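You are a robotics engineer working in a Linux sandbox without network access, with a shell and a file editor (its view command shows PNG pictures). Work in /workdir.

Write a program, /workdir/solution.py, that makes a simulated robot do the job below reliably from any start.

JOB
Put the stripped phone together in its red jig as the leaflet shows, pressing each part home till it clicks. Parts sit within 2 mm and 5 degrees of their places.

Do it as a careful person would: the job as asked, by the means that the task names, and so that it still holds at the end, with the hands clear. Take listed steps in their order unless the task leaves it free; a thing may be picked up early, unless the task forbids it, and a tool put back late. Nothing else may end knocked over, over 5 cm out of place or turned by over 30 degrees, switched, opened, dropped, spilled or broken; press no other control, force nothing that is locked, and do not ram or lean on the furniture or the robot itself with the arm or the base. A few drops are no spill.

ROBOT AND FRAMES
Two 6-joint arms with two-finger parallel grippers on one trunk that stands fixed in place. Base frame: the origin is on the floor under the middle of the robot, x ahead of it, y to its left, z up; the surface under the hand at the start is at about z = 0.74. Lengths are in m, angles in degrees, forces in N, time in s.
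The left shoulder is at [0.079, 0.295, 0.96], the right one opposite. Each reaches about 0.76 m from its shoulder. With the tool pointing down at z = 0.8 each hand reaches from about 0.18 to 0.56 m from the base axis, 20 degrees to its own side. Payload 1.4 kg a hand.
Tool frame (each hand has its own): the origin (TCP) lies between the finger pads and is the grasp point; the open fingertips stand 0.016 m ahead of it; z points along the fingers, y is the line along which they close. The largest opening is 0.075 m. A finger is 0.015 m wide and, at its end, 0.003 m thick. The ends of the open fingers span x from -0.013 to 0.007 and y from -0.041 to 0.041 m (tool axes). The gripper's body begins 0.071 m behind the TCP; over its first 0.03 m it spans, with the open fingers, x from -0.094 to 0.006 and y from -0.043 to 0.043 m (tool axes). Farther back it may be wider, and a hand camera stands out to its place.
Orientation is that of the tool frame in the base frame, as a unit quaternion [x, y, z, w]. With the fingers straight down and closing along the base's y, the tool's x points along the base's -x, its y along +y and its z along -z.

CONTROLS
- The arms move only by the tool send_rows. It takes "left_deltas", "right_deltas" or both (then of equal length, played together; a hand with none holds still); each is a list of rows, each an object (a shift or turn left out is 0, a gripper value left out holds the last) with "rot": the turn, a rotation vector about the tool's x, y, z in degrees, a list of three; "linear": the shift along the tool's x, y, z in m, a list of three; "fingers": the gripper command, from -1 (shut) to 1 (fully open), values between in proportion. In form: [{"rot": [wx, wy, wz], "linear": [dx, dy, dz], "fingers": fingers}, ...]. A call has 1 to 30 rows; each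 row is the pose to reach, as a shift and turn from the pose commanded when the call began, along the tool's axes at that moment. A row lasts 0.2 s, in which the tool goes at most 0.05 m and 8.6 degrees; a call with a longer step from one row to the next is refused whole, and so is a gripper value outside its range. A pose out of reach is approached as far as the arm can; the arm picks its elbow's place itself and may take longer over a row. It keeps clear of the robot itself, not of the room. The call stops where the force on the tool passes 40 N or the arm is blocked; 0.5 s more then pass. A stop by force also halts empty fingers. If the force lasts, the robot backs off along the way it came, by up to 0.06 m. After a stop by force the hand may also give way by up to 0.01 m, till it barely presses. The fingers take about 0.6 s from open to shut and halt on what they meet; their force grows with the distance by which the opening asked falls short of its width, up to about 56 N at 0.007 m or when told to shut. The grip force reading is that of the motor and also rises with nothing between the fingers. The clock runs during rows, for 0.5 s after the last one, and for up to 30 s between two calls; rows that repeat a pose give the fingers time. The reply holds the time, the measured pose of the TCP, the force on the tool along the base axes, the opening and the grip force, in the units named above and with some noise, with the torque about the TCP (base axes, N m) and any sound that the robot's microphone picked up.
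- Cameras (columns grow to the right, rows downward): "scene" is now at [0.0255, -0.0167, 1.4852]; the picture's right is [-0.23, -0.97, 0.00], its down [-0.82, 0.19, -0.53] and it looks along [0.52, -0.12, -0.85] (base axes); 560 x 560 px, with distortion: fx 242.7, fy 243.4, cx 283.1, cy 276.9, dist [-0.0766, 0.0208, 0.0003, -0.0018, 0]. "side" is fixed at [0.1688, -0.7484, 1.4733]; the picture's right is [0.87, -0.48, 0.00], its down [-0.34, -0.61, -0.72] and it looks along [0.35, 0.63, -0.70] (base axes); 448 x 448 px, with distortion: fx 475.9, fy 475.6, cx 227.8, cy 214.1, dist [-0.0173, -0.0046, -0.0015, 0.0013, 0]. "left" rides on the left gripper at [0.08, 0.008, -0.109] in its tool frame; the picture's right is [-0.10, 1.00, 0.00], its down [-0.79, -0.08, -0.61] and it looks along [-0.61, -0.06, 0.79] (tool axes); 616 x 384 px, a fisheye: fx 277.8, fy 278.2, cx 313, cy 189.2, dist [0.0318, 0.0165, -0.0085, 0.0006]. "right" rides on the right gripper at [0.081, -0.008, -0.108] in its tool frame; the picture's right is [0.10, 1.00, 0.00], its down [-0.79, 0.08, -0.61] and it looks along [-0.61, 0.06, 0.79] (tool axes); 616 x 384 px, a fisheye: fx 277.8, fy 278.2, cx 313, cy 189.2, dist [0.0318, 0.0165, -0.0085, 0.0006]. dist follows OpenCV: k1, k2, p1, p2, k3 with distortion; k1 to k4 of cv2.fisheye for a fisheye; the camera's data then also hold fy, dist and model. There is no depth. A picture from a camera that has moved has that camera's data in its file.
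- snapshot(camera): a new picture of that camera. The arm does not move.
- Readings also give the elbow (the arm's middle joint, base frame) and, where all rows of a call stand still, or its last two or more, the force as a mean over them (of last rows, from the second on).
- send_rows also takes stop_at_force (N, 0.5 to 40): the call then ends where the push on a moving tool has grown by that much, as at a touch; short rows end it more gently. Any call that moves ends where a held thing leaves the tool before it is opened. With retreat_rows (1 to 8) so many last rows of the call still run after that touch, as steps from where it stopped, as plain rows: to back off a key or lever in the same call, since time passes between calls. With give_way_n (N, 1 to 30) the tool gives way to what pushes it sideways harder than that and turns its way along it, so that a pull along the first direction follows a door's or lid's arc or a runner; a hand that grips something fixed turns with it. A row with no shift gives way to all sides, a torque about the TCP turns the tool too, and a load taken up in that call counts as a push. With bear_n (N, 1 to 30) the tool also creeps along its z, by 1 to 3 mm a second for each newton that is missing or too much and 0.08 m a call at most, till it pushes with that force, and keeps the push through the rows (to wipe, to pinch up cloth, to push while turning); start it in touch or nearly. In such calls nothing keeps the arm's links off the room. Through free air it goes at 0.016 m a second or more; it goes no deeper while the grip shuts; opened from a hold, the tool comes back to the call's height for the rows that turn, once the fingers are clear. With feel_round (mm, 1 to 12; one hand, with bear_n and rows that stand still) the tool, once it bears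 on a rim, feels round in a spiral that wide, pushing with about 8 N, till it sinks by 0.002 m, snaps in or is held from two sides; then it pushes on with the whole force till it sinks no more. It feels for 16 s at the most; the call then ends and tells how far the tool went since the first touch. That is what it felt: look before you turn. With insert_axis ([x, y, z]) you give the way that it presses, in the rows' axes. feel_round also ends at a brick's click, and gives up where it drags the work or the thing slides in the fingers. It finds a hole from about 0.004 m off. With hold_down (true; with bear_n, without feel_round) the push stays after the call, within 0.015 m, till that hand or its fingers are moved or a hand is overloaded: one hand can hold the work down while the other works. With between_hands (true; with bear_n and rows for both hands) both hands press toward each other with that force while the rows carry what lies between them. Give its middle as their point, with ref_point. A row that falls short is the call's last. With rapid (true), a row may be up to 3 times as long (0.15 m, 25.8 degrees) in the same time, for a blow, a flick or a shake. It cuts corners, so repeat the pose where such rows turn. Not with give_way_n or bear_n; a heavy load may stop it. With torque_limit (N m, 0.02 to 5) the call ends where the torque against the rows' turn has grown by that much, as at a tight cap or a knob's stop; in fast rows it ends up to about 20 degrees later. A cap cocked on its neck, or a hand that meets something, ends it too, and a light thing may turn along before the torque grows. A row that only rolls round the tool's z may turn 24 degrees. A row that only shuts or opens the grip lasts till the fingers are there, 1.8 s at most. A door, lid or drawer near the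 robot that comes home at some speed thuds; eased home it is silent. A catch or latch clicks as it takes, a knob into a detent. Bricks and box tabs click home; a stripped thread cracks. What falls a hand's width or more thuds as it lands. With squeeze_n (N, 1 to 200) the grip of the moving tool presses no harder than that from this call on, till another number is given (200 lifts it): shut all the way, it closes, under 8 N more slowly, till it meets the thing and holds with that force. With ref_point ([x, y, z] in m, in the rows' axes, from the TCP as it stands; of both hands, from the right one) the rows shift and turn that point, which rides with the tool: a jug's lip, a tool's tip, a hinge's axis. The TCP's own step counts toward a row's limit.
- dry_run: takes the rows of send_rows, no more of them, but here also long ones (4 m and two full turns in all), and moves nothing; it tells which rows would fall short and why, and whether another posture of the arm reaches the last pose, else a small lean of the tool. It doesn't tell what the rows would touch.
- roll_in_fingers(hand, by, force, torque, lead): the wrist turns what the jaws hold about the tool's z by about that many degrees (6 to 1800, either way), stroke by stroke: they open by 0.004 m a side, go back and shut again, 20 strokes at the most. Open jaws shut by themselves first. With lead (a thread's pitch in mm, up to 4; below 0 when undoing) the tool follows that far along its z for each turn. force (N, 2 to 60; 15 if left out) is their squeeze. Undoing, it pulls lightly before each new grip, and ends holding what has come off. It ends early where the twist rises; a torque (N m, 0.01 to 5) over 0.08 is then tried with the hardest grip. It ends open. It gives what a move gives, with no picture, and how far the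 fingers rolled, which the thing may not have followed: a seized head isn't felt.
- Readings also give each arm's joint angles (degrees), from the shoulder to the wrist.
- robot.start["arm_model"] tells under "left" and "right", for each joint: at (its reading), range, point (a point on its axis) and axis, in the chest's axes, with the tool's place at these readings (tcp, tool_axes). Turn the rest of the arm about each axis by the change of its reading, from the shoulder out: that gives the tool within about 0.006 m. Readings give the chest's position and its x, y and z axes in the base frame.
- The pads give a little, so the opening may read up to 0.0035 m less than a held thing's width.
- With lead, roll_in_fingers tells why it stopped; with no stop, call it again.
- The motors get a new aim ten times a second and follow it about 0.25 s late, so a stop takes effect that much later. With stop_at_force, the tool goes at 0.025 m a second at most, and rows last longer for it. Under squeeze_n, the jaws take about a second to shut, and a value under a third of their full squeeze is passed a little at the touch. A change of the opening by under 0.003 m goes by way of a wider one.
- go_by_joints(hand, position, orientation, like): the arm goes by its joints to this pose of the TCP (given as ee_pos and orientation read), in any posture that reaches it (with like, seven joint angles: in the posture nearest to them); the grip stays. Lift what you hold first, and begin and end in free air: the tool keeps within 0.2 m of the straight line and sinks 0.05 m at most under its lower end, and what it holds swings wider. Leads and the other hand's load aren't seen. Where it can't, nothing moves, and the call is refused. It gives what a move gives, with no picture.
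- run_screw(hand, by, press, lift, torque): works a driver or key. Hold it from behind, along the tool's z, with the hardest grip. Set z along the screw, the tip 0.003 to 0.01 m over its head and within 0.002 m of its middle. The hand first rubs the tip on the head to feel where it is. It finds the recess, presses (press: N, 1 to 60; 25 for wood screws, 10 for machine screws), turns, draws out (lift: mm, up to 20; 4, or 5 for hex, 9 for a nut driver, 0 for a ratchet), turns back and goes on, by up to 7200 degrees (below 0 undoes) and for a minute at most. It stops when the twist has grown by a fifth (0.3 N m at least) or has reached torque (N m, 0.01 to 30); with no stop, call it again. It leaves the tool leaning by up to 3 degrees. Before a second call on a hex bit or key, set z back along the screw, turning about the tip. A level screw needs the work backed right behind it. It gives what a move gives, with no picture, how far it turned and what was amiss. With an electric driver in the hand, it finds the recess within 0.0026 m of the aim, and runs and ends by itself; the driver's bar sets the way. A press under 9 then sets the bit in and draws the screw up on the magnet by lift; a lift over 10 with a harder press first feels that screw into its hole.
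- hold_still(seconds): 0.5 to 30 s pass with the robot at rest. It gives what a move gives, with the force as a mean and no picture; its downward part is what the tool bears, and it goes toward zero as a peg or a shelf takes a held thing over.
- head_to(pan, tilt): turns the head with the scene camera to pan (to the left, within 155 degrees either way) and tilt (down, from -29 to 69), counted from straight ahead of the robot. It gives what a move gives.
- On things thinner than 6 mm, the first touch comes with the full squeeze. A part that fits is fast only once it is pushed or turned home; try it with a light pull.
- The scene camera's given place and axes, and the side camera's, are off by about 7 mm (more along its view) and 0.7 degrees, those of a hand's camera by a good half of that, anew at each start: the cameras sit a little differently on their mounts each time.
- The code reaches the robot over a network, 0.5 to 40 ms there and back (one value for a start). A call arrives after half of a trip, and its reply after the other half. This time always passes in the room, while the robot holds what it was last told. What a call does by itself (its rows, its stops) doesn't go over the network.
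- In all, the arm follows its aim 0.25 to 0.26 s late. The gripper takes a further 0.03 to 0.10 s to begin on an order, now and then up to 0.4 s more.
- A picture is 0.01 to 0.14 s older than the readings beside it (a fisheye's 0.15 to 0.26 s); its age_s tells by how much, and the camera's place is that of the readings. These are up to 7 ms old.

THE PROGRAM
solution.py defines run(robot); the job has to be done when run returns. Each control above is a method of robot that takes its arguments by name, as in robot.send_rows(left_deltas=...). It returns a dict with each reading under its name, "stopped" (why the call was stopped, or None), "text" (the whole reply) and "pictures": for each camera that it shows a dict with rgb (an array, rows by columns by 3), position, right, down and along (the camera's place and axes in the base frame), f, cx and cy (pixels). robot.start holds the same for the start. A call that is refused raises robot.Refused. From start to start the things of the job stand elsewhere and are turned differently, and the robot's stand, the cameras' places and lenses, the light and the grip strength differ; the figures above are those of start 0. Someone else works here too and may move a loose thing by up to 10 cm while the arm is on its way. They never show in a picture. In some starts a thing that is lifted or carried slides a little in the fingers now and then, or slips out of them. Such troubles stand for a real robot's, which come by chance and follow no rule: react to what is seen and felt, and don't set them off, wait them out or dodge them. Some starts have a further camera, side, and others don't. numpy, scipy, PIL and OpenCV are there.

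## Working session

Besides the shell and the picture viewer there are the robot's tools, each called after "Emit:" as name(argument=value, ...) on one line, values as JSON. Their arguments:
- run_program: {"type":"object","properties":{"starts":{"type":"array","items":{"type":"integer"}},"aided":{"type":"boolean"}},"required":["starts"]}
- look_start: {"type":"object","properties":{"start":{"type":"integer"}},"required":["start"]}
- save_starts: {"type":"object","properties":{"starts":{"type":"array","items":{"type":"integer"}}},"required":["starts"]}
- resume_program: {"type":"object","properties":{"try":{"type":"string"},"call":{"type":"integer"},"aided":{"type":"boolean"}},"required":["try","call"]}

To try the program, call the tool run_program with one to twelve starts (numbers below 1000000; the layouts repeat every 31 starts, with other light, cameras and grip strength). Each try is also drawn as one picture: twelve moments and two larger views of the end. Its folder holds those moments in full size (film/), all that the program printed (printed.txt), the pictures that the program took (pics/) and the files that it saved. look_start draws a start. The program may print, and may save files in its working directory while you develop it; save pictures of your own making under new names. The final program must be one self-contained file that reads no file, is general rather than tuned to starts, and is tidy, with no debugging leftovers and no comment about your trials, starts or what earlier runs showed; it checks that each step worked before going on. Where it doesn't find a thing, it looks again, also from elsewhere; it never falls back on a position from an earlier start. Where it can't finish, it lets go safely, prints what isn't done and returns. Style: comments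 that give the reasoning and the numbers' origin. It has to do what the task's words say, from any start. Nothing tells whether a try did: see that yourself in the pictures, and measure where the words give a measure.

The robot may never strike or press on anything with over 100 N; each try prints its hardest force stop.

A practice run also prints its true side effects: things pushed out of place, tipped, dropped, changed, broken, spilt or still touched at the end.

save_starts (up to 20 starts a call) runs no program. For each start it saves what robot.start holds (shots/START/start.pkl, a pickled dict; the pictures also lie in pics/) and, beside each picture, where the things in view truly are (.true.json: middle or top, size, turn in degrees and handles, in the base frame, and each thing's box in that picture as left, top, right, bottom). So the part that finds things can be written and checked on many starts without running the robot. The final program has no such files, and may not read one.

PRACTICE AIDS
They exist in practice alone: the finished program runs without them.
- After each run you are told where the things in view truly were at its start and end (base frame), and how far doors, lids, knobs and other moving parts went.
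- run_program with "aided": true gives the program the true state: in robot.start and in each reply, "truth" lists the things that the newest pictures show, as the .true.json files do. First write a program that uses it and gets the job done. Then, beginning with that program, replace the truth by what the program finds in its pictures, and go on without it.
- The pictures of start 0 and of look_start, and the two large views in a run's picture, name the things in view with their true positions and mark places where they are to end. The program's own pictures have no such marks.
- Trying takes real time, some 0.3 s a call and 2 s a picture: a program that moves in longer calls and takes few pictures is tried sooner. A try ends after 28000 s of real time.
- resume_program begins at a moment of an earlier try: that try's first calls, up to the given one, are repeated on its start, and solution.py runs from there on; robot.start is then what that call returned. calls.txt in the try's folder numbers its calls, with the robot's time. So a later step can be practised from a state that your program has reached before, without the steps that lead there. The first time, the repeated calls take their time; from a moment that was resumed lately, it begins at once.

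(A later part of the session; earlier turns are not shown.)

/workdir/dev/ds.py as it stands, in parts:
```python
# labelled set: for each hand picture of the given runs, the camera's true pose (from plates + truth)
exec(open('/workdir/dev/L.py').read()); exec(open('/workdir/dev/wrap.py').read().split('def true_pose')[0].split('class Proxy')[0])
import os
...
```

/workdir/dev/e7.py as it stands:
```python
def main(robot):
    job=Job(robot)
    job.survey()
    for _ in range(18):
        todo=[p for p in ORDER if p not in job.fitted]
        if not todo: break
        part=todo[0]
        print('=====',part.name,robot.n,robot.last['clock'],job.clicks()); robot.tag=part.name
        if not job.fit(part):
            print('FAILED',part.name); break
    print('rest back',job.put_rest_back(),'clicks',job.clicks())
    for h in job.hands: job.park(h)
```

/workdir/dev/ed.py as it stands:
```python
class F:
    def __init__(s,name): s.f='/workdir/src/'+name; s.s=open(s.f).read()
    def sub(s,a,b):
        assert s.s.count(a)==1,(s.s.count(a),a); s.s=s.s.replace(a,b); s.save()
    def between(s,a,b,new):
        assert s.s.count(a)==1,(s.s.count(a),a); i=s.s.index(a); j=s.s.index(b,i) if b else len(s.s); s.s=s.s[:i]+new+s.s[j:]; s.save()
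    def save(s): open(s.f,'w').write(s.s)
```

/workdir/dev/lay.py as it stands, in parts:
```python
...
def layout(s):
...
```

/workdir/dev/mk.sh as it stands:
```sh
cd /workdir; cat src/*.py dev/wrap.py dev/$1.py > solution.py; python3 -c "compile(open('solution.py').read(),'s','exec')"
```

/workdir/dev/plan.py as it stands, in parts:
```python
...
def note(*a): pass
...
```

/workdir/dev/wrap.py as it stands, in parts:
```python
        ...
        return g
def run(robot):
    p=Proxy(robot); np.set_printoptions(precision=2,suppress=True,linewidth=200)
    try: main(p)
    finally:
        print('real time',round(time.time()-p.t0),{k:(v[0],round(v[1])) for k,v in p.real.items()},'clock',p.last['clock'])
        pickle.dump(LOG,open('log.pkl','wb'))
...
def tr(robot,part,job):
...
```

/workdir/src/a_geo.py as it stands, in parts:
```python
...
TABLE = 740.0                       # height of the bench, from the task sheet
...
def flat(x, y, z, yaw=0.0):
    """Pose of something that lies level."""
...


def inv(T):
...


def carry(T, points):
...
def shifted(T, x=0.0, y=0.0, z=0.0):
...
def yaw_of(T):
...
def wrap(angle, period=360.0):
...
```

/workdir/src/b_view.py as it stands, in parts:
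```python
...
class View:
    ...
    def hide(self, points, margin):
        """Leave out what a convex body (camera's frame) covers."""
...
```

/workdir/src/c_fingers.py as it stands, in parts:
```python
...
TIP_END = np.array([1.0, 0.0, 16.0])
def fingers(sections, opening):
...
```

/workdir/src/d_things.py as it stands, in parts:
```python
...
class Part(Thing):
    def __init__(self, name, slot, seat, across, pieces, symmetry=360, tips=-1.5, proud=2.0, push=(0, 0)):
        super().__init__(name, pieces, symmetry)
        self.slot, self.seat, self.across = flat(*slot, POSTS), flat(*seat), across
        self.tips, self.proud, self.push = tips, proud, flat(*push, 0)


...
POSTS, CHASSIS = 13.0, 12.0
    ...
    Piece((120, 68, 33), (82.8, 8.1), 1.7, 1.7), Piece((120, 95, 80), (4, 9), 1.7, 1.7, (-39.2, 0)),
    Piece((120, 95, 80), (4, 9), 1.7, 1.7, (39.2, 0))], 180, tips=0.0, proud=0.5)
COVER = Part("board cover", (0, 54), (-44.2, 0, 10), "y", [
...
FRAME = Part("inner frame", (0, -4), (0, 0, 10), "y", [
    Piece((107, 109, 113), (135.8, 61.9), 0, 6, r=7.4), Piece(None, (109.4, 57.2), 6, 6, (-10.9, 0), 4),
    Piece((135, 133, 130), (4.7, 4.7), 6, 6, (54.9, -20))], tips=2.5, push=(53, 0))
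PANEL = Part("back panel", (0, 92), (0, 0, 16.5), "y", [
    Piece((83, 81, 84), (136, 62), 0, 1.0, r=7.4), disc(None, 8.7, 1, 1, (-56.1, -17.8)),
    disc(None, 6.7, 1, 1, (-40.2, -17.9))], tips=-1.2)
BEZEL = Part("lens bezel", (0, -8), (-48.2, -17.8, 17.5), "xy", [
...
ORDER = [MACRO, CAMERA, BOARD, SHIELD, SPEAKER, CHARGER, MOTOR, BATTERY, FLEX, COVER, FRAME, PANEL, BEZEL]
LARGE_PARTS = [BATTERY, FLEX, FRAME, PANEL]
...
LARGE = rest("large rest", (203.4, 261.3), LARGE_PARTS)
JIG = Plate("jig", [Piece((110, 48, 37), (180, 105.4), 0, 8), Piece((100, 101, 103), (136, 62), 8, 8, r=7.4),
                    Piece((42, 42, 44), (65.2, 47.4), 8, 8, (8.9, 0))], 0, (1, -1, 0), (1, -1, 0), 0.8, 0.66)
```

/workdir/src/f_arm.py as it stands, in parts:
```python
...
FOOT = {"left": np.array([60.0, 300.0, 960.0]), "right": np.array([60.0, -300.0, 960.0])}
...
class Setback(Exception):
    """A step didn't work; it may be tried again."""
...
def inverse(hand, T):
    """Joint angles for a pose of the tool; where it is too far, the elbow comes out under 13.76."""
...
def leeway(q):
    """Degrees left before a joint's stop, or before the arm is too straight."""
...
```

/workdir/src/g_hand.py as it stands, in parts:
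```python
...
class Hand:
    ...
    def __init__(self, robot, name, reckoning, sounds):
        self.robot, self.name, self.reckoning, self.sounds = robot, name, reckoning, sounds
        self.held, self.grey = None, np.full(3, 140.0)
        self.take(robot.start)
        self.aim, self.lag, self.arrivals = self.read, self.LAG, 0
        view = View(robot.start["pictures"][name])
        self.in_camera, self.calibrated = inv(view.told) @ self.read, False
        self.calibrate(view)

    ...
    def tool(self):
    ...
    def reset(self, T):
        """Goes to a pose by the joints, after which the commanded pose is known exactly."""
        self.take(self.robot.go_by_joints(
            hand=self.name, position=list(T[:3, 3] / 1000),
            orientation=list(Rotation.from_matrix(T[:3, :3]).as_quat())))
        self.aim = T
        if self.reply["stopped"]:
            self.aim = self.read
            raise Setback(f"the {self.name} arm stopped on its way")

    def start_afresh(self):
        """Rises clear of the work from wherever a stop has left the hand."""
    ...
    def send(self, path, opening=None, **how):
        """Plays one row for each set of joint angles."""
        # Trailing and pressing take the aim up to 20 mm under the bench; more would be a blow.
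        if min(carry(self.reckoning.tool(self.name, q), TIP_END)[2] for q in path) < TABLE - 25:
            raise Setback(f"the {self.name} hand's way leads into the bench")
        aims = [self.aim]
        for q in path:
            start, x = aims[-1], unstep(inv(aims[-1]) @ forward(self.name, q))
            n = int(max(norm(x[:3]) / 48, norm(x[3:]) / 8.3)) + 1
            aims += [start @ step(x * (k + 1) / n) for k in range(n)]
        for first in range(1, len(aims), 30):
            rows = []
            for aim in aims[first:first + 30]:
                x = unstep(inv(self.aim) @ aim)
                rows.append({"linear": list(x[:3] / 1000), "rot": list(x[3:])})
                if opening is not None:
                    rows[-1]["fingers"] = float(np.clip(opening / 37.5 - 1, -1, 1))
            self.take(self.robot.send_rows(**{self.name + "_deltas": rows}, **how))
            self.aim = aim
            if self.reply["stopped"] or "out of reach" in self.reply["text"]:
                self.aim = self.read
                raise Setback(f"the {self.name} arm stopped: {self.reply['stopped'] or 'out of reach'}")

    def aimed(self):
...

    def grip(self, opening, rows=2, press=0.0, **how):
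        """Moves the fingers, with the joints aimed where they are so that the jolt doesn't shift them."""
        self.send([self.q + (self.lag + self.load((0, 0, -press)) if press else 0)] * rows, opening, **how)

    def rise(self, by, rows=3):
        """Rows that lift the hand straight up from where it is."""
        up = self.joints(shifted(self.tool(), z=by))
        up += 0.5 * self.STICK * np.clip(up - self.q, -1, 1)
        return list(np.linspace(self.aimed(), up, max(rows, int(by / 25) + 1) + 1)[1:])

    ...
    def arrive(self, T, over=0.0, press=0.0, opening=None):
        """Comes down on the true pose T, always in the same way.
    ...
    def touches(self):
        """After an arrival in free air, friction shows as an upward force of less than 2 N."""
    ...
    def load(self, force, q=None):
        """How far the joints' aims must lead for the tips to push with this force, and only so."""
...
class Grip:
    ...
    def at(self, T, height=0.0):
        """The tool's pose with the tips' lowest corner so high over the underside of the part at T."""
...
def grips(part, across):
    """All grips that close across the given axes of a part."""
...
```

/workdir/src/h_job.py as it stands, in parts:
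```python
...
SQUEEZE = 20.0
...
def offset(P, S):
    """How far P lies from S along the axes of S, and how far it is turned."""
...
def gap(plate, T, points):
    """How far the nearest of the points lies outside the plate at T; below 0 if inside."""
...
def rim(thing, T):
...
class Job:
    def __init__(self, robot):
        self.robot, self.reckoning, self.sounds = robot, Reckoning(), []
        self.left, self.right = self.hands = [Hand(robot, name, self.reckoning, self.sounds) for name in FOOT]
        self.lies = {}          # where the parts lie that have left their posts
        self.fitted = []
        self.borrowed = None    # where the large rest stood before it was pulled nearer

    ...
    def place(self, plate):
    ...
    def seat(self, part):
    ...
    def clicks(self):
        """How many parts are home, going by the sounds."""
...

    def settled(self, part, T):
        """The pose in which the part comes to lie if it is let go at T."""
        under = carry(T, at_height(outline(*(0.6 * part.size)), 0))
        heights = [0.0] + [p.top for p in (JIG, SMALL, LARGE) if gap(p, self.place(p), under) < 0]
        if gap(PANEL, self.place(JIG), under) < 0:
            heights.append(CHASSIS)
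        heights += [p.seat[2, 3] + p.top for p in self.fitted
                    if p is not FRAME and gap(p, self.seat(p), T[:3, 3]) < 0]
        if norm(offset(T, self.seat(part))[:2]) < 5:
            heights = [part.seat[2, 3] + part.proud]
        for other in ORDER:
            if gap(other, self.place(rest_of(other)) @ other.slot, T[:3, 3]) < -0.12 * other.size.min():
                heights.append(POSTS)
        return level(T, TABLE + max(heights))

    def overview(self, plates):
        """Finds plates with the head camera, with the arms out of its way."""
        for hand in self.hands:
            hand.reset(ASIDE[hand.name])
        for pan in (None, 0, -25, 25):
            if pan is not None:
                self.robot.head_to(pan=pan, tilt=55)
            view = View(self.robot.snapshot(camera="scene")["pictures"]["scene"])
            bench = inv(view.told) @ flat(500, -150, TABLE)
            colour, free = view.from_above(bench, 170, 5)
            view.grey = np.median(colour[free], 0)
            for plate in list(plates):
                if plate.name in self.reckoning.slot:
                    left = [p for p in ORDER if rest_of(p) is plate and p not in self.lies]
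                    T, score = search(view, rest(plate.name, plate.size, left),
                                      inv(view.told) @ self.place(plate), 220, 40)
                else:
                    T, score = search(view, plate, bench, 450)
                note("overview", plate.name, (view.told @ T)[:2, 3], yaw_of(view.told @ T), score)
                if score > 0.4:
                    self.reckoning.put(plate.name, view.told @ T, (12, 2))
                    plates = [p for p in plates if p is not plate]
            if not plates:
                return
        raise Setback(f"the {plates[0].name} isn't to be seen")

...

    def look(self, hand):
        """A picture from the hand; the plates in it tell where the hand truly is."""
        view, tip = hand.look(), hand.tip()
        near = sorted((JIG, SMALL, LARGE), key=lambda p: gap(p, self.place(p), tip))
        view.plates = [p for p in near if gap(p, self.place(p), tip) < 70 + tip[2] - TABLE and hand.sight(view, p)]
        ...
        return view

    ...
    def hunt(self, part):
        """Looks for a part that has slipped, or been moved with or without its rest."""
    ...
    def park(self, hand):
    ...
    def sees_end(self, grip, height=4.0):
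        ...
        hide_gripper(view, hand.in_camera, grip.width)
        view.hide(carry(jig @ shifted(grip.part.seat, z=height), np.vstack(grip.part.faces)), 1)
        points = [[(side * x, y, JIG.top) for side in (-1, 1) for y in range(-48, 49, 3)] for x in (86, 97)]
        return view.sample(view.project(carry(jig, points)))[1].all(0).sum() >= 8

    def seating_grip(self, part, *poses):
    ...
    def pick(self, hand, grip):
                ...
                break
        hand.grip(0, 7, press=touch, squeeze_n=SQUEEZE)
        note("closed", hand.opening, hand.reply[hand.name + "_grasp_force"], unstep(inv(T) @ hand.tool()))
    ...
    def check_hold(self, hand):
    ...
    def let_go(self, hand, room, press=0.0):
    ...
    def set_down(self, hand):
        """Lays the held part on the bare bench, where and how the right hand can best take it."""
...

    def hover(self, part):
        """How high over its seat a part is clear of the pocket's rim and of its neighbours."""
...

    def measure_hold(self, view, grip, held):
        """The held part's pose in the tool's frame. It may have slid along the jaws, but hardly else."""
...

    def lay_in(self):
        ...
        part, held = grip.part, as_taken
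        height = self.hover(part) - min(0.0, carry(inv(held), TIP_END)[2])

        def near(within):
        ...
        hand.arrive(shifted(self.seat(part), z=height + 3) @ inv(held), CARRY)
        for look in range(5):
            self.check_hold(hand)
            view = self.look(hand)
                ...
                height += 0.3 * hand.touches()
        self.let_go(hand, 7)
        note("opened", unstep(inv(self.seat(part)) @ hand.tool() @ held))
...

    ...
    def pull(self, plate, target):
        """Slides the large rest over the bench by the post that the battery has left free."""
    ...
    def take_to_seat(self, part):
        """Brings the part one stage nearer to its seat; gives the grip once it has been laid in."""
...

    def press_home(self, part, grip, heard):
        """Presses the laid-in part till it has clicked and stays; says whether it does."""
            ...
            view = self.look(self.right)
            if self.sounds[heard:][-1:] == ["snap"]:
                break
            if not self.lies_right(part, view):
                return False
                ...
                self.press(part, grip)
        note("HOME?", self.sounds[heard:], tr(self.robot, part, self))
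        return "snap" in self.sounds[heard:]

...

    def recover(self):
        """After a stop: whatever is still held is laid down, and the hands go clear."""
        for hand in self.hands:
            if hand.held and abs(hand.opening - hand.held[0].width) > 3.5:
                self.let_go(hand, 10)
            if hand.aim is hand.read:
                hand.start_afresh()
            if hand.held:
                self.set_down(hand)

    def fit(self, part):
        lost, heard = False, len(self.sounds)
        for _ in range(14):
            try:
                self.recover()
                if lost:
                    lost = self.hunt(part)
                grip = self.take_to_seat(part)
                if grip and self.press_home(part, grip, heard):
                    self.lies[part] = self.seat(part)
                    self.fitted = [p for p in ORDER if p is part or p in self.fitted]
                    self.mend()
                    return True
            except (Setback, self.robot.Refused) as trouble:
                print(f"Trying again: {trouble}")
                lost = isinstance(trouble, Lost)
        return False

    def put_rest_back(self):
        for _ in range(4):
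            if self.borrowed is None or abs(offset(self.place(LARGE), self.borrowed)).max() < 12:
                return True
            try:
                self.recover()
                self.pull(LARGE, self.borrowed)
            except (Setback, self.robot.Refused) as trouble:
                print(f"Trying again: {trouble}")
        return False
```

```bash
cd /workdir; cat > /tmp/p.py <<'E'
exec(open('/workdir/dev/ed.py').read())
g=F('g_hand.py')
g.between('    def grip(self, opening','    def rise(','''    def relax(self):
        """Aims the joints where they are."""
        self.send([self.q] * 2)

    def grip(self, opening, rows=2, press=0.0, **how):
        """Moves the fingers. Their jolt frees the joints, so these must first be aimed where they are."""
        if not press:
            self.relax()
        aim = self.q + self.lag + self.load((0, 0, -press)) if press else self.aimed()
        self.send([aim] * rows, opening, **how)

''')
g.sub('''        # Trailing and pressing take the aim up to 20 mm under the bench; more would be a blow.
        if min(carry(self.reckoning.tool(self.name, q), TIP_END)[2] for q in path) < TABLE - 25:''',
'''        # Trailing and pressing take the aim up to 35 mm under the bench; more would be a blow.
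        if min(carry(self.reckoning.tool(self.name, q), TIP_END)[2] for q in path) < TABLE - 40:''')
d=F('d_things.py')
d.sub('tips=-1.5, proud','tips=-2.2, proud')
d.sub('tips=-1.2)','tips=-2.5)')
d.sub('180, tips=0.0, proud=0.5)','180, tips=-0.7, proud=0.5)')
h=F('h_job.py')
h.sub('''        self.borrowed = None    # where''','''        self.heard = 0          # how many of the sounds came before work on the present part began
        self.borrowed = None    # where''')
h.sub('''    def settled(self, part, T):''','''    def snapped(self):
        return self.sounds[self.heard:][-1:] == ["snap"]

    def settled(self, part, T):''')
h.sub('''                if plate.name in self.reckoning.slot:
''','''                if self.lies:
''')
h.sub('''    def look(self, hand):
        """A picture from the hand; the plates in it tell where the hand truly is."""
        view, tip = hand.look(), hand.tip()
''','''    def look(self, hand, view=None):
        """A picture from the hand; the plates in it tell where the hand truly is."""
        view, tip = view or hand.look(), hand.tip()
''')
h.sub('''np.vstack(grip.part.faces)), 1)
        points''','''np.vstack(grip.part.faces)), 2)
        points''')
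h.sub('''        hand.grip(0, 7, press=touch, squeeze_n=SQUEEZE)''','''        # The full squeeze comes 7 mm short of the width; shutting farther would only make a miss worse.
        hand.grip(grip.width - 10, 7, press=touch, squeeze_n=SQUEEZE)''')
h.between('    def hover(self, part):','    def measure_hold','''    def hover(self, part, tips):
        """How high over its seat a part, with the tips so far under it, is clear of rims and neighbours."""
        tops = [p.seat[2, 3] + p.height for p in self.fitted if gap(part, part.seat, rim(p, p.seat)) < 4]
        return max(part.proud + 2, max(tops + [CHASSIS + 0.8]) + 1.2 + max(tips, 0) - part.seat[2, 3])

''')
h.sub('''        height = self.hover(part) - min(0.0, carry(inv(held), TIP_END)[2])''','''        height = self.hover(part, -carry(inv(held), TIP_END)[2])''')
h.between('''        for look in range(5):
            self.check_hold(hand)''','''        self.let_go(hand, 7)''','''        # Should the part snap in while it is held, lifting it would pull the phone out of the jig.
        for look in range(5):
            if self.snapped():
                break
            self.check_hold(hand)
            view = hand.look()
            held = self.measure_hold(view, grip, as_taken)
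            hand.held = grip, held
            view.hide(carry(hand.in_camera @ held, np.vstack(part.faces)), 2)
            if JIG not in self.look(hand, view).plates:
                raise Setback("the jig isn't in sight")
            if near(0.9 + 0.1 * look):
                break
            # Friction allows no small corrections, so the hand comes down afresh till it is near enough.
            for k in range(12):
                hand.arrive(shifted(self.seat(part), z=height) @ inv(held))
                if self.snapped() or near(0.65 + 0.05 * k):
                    break
                height += 0.3 * hand.touches()
            hand.relax()
''')
h.sub('def press_home(self, part, grip, heard):','def press_home(self, part, grip):')
h.sub('''            if self.sounds[heard:][-1:] == ["snap"]:
                break
            if not self.lies_right''','''            if self.snapped():
                break
            if not self.lies_right''')
h.sub('''        note("HOME?", self.sounds[heard:], tr(self.robot, part, self))
        return "snap" in self.sounds[heard:]''','''        note("HOME?", self.sounds[self.heard:], tr(self.robot, part, self))
        return "snap" in self.sounds[self.heard:]''')
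h.sub('''            if hand.held and abs(hand.opening - hand.held[0].width) > 3.5:
                self.let_go(hand, 10)''','''            if hand.held and (self.snapped() or abs(hand.opening - hand.held[0].width) > 3.5):
                hand.aim = hand.aim if hand.aim is not hand.read else hand.read
                self.let_go(hand, 10)''')
h.sub('''        lost, heard = False, len(self.sounds)''','''        lost, self.heard = False, len(self.sounds)''')
h.sub('''                grip = self.take_to_seat(part)
                if grip and self.press_home(part, grip, heard):''','''                grip = self.seating_grip(part) if self.snapped() else self.take_to_seat(part)
                if grip and self.press_home(part, grip):''')
E
python3 /tmp/p.py; cat dev/plan.py
```

```text
exec(open('/workdir/dev/L.py').read())
sys.path.insert(0,'dev'); import lay
def note(*a): pass
class Fake:
    def __init__(s,k): s.start=pickle.load(open(f'/workdir/shots/{k}/start.pkl','rb'))
JIGS={2:(528,-190),5:(478,-90),13:(478,-90),18:(478,-90),21:(478,-90),25:(578,-140)}
for s in map(int,sys.argv[1:]) if sys.argv[1:] else range(31):
    L,_=lay.layout(s); t0=time.time()
    job=Job(Fake(s)); K=job.reckoning; job.right.picture=job.robot.start['pictures']['right']
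    jig=JIGS[s] if L['jig'] is None else L['jig']*1e3
    K.put(SMALL.name,flat(*L['small'][0]*1e3,740,L['small'][1]),(1,1)); K.put(LARGE.name,flat(*L['large'][0]*1e3,740,L['large'][1]),(1,1)); K.put(JIG.name,flat(*jig,740,-90),(1,1))
    r=[]
    def pull(pl,T):
        g=job.choose(job.right,HANDLE,'xy',[U@HANDLE.slot for U in (job.place(pl),T)])
        r.append('PULL %s %s'%((T-job.place(pl))[:2,3].round(),g)); K.put(pl.name,T,(1,1))
    job.pull=pull
    for p in ORDER:
        if p in LARGE_PARTS:
            g=job.seating_grip(p,job.where(p))
            if g is None and p in (FRAME,PANEL):
                try: job.bring_nearer(p)
                except Setback as e: r.append(str(e))
                g=job.seating_grip(p,job.where(p))
            r.append(f'{p.name[:3]}{g and (g.heading,g.lean,g.along)}')
        else:
            g=job.seating_grip(p); a=job.choose(job.left,p,'xy',[job.where(p)])
            r.append(f'{p.name[:6]}{a and a.lean}{g and (g.heading,g.lean)}')
    print(s,job.left.calibrated and job.right.calibrated,np.array(jig),' '.join(r).replace(', ',','),round(time.time()-t0))
```

```bash
cd /workdir; grep -l "pop" runs/*/printed.txt; grep -h -B6 -A3 "pop" runs/01[5-9]*/printed.txt | cut -c1-220 | head -60; python3 dev/plan.py 9 25
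```

```text
runs/016_start11/printed.txt
runs/016_start7/printed.txt
runs/017_start7/printed.txt
   look right ['jig'] innov [-0.43 -0.13 -0.65]
   locate battery 0.85 [ 0.61 -0.51  0.17] [0.03 0.02 0.04]
      TRUTH [ 3.1 -1. ] yaw -90.0 tilt 0 [12. 16.]
   touch [ 0.02 -0.48  0.35  0.22 -0.11  0.13] [1.  0.8 3.4]
   [246 send_rows] ['heard: snap']
   press 6 [-1.05 -0.19  1.16  0.3  -0.03  0.13] [ 0.  -0.8  6.8]
   [247 send_rows] ['heard: pop']
   look right ['jig'] innov [ 0.13  0.22 -0.  ]
   locate battery 0.85 [-0.03 -1.75 -0.56] [0.04 0.02 0.05]
      TRUTH [ 2.1 -2. ] yaw -91.0 tilt 0 [12. 16.]
--
   look right ['jig'] innov [-0.37  0.36 -0.35]
   locate flex strip 0.67 [0.68 0.03 0.03] [0.07 0.02 0.07]
      TRUTH [ 3.  -0.8] yaw -90.0 tilt 0 [14. 17.]
   touch [-1.1   0.06 -0.43  0.06 -0.07 -0.01] [-0.8  0.6  2.4]
   [266 send_rows] ['heard: snap']
   press 6 [-1.99  0.76  0.87 -0.03 -0.15  0.07] [-0.7 -0.7  6.5]
   [267 send_rows] ['heard: pop']
   look right ['jig'] innov [-0.04 -0.13  0.08]
   locate flex strip 0.59 [ 0.62 -0.26  0.11] [0.08 0.02 0.07]
      TRUTH [ 3.  -0.8] yaw -90.0 tilt 0 [14. 17.]
--
   [254 send_rows] ['heard: snap']
   touch [ 0.08  0.19 -0.76  0.   -0.2   0.2 ] [0.3 0.1 3.3]
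   press 6 [ 0.   -0.15  0.91  0.08 -0.61  0.19] [0.9 0.  6.3]
   press 10 [-0.51 -0.88  2.3   0.25 -0.77  0.2 ] [ 3.   0.1 11.5]
   press 14 [-0.62 -1.81  4.16  0.41 -1.11  0.27] [ 0.9 -0.1 17. ]
   press 18 [-1.39 -2.25  5.28  0.74 -1.26  0.29] [ 0.2 -0.3 19.3]
   [260 send_rows] ['heard: pop']
   look right ['jig', 'large rest'] innov [0.03 0.47 0.09]
   locate battery 0.87 [-1.49 -0.68 -0.52] [0.03 0.03 0.06]
      TRUTH [ 0.1 -1. ] yaw -90.0 tilt 0 [12. 16.]
--
   press 10 [-1.1   1.15  4.42 -0.05  0.1   0.37] [-0.6  0.7 11.7]
   press 14 [-1.66  1.07  5.59 -0.05  0.1   0.37] [ 1.6 -0.1 15.7]
   press 18 [-1.91  1.56  6.85  0.11  0.27  0.36] [ 0.5 -0.2 18.1]
   look right ['jig', 'large rest'] innov [-0.01 -0.15  0.18]
   locate inner frame 0.41 [-0.45  1.98 -0.27] [0.1  0.05 0.07]
      TRUTH [58.  2.] yaw -91.0 tilt 5 [ 5. 23.]
   [376 send_rows] ['heard: pop']
   look right ['large rest'] innov [3.44 4.76 0.37]
   locate inner frame 0.33 [-4.24 -1.46 -1.69] [0.19 0.19 0.27]
      TRUTH [  95. -153.] yaw -68.0 tilt 0 [0. 6.]
--
   look 174 right ['jig'] innov [-0.25 -4.56  0.57]
   held search 0.5110755013381474 [ 0.   -0.62  0.   -0.   -0.    2.  ]
   in hand [ 0.14 -1.03  0.21  2.03 -1.13  0.65] [0.05 0.2  0.26 0.31 0.5  0.28] 35.4
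      miss [ 4.84 -1.39  4.97  1.58 -1.51  0.58] [ 0.4 -1.2  0.5] TRUTH [ 5.2 -0.9  1. ] tilt 0 z [15. 19.]
      miss [-1.2  -0.72  3.39 -0.08  0.21  0.09] [4.4 0.4 4. ] 
      miss [-0.21 -0.68  2.71 -0.32 -0.01 -0.01] [5.1 1.6 3.2] 
   [177 send_rows] ['heard: pop']
      miss [ 0.03  0.55  2.7   0.14 -0.13 -0.03] [2.7 0.8 3.9] 
   look 178 right ['jig'] innov [-3.34 -1.51 -1.11]
   held search 0.4907890033126058 [ 0.62  0.62  0.   -0.    0.   -2.  ]
9 True [ 478. -240.] macro 20(90,0) main c4(180,0) main b4(90,0) copperNone(90,0) loudsp20(90,0) chargi32(90,0) vibrat0(90,0) bat(0,0,0) fle(180,0,-10) board 32(180,0) inn(0,0,0) PULL [-50.  20.] Grip(90,0,0) bac(180,0,0) lens b16(90,0) 2
25 True [ 578 -140] macro 16(90,20) main c0(180,32) main b0(90,24) copper32(90,28) loudsp8(90,20) chargi24(90,16) vibrat0(90,12) bat(0,-8,0) fleNone board 20(0,-24) PULL [-190.   60.] Grip(90,16,0) inn(0,-24,0) bac(0,-24,0) lens b8(90,20) 3
```

```bash
cd /workdir; cat > /tmp/q.py <<'E'
exec(open('/workdir/dev/plan.py').read().split('for s in map')[0])
for s in range(31):
    L,_=lay.layout(s)
    S=flat(*L['small'][0]*1e3,740,L['small'][1]); G=flat(*L['large'][0]*1e3,740,L['large'][1])
    out=[]
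    for p in ORDER:
        if p in (FRAME,PANEL): continue
        P=(G if p in LARGE_PARTS else S)@p.slot
        best=max((min(leeway(inverse(h,g.at(P,z))) for z in (0,25)),h,g.heading,g.lean) for h in FOOT for g in grips(p,'y' if p.size[0]>70 else 'xy'))
        if best[0]<14: out.append((p.name,P[:2,3].round(),round(yaw_of(P)),round(best[0]),best[1:]))
    print(s,out)
E
python3 /tmp/q.py
```

```text
0 []
1 []
2 [('copper shield', array([623.,  62.]), -57, 11, ('left', 0, 36))]
3 []
4 []
5 []
6 []
7 []
8 []
9 []
10 []
11 []
12 []
13 []
14 []
15 []
16 []
17 []
18 []
19 []
20 []
21 []
22 []
23 []
24 []
25 [('flex strip', array([ 566., -440.]), -99, 9, ('right', 0, 36))]
26 []
27 []
28 []
29 []
30 []
```

```bash
cd /workdir; cat > /tmp/p.py <<'E'
exec(open('/workdir/dev/ed.py').read())
g=F('g_hand.py')
g.sub('''        self.held, self.grey = None, np.full(3, 140.0)''','''        self.held, self.stopped, self.grey = None, False, np.full(3, 140.0)''')
g.sub('''        self.aim = T
        if self.reply["stopped"]:
            self.aim = self.read
''','''        self.aim, self.stopped = T, bool(self.reply["stopped"])
        if self.stopped:
            self.aim = self.read
''')
g.sub('''                self.aim = self.read
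                raise Setback(f"the {self.name} arm stopped: ''','''                self.aim, self.stopped = self.read, True
                raise Setback(f"the {self.name} arm stopped: ''')
h=F('h_job.py')
h.between('    def recover(self):',None,'''    def recover(self):
        """After a setback: whatever is still held is laid down, and the hands go clear."""
        for hand in self.hands:
            if hand.held and (self.snapped() or abs(hand.opening - hand.held[0].width) > 3.5):
                self.let_go(hand, 10)
            if hand.stopped:
                hand.start_afresh()
            if hand.held:
                self.set_down(hand)

    def fit(self, part):
        """Takes the part a stage farther; says whether it is home."""
        try:
            grip = self.seating_grip(part) if self.snapped() else self.take_to_seat(part)
            if not (grip and self.press_home(part, grip)):
                return False
        except Lost:
            self.hunt(part)
            raise
        self.lies[part] = self.seat(part)
        self.fitted = [p for p in ORDER if p is part or p in self.fitted]
        return True

    def put_rest_back(self):
        if self.borrowed is None or abs(offset(self.place(LARGE), self.borrowed)).max() < 12:
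            return True
        self.pull(LARGE, self.borrowed)
        return False

    def leave(self):
        for hand in self.hands:
            self.park(hand)

    def attempt(self, tries, action, *things):
        """Repeats an action as long as it meets a setback or says False; says whether it got through."""
        for _ in range(tries):
            try:
                self.recover()
                if action(*things) is not False:
                    return True
            except (Setback, self.robot.Refused) as trouble:
                print(f"Setback: {trouble}.")
        return False

    def to_do(self):
        return [part for part in ORDER if part not in self.fitted]

    def assemble(self):
        # Each part covers or holds earlier ones, so work ends at the first that won't go in.
        for _ in range(len(ORDER) + 5):
            self.heard = len(self.sounds)
            note("=====", [p.name for p in self.to_do()[:1]], self.robot.n, self.robot.last["clock"], self.clicks())
            if not self.to_do() or not self.attempt(14, self.fit, self.to_do()[0]):
                return
            self.attempt(2, self.mend)


def run(robot):
    job = Job(robot)
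    if job.attempt(3, job.survey):
        job.assemble()
    if not job.attempt(5, job.put_rest_back):
        print("Not done: the large rest isn't back in its place.")
    if not job.attempt(3, job.leave):
        print("Not done: the hands aren't clear.")
    if job.to_do():
        print("Not fitted:", ", ".join(part.name for part in job.to_do()))
    elif job.clicks() < len(ORDER):
        print("Not sure: a part popped out and wasn't heard to go home again.")
    else:
        print("All parts have clicked home.")
''')
s=open('/workdir/dev/wrap.py').read()
s=s.replace('def run(robot):','final_run=run\ndef run(robot):')
open('/workdir/dev/wrap.py','w').write(s)
open('/workdir/dev/e7.py','w').write('def main(robot): final_run(robot)\n')
E
python3 /tmp/p.py; sh dev/mk.sh e7
```

```text
(no output)
```

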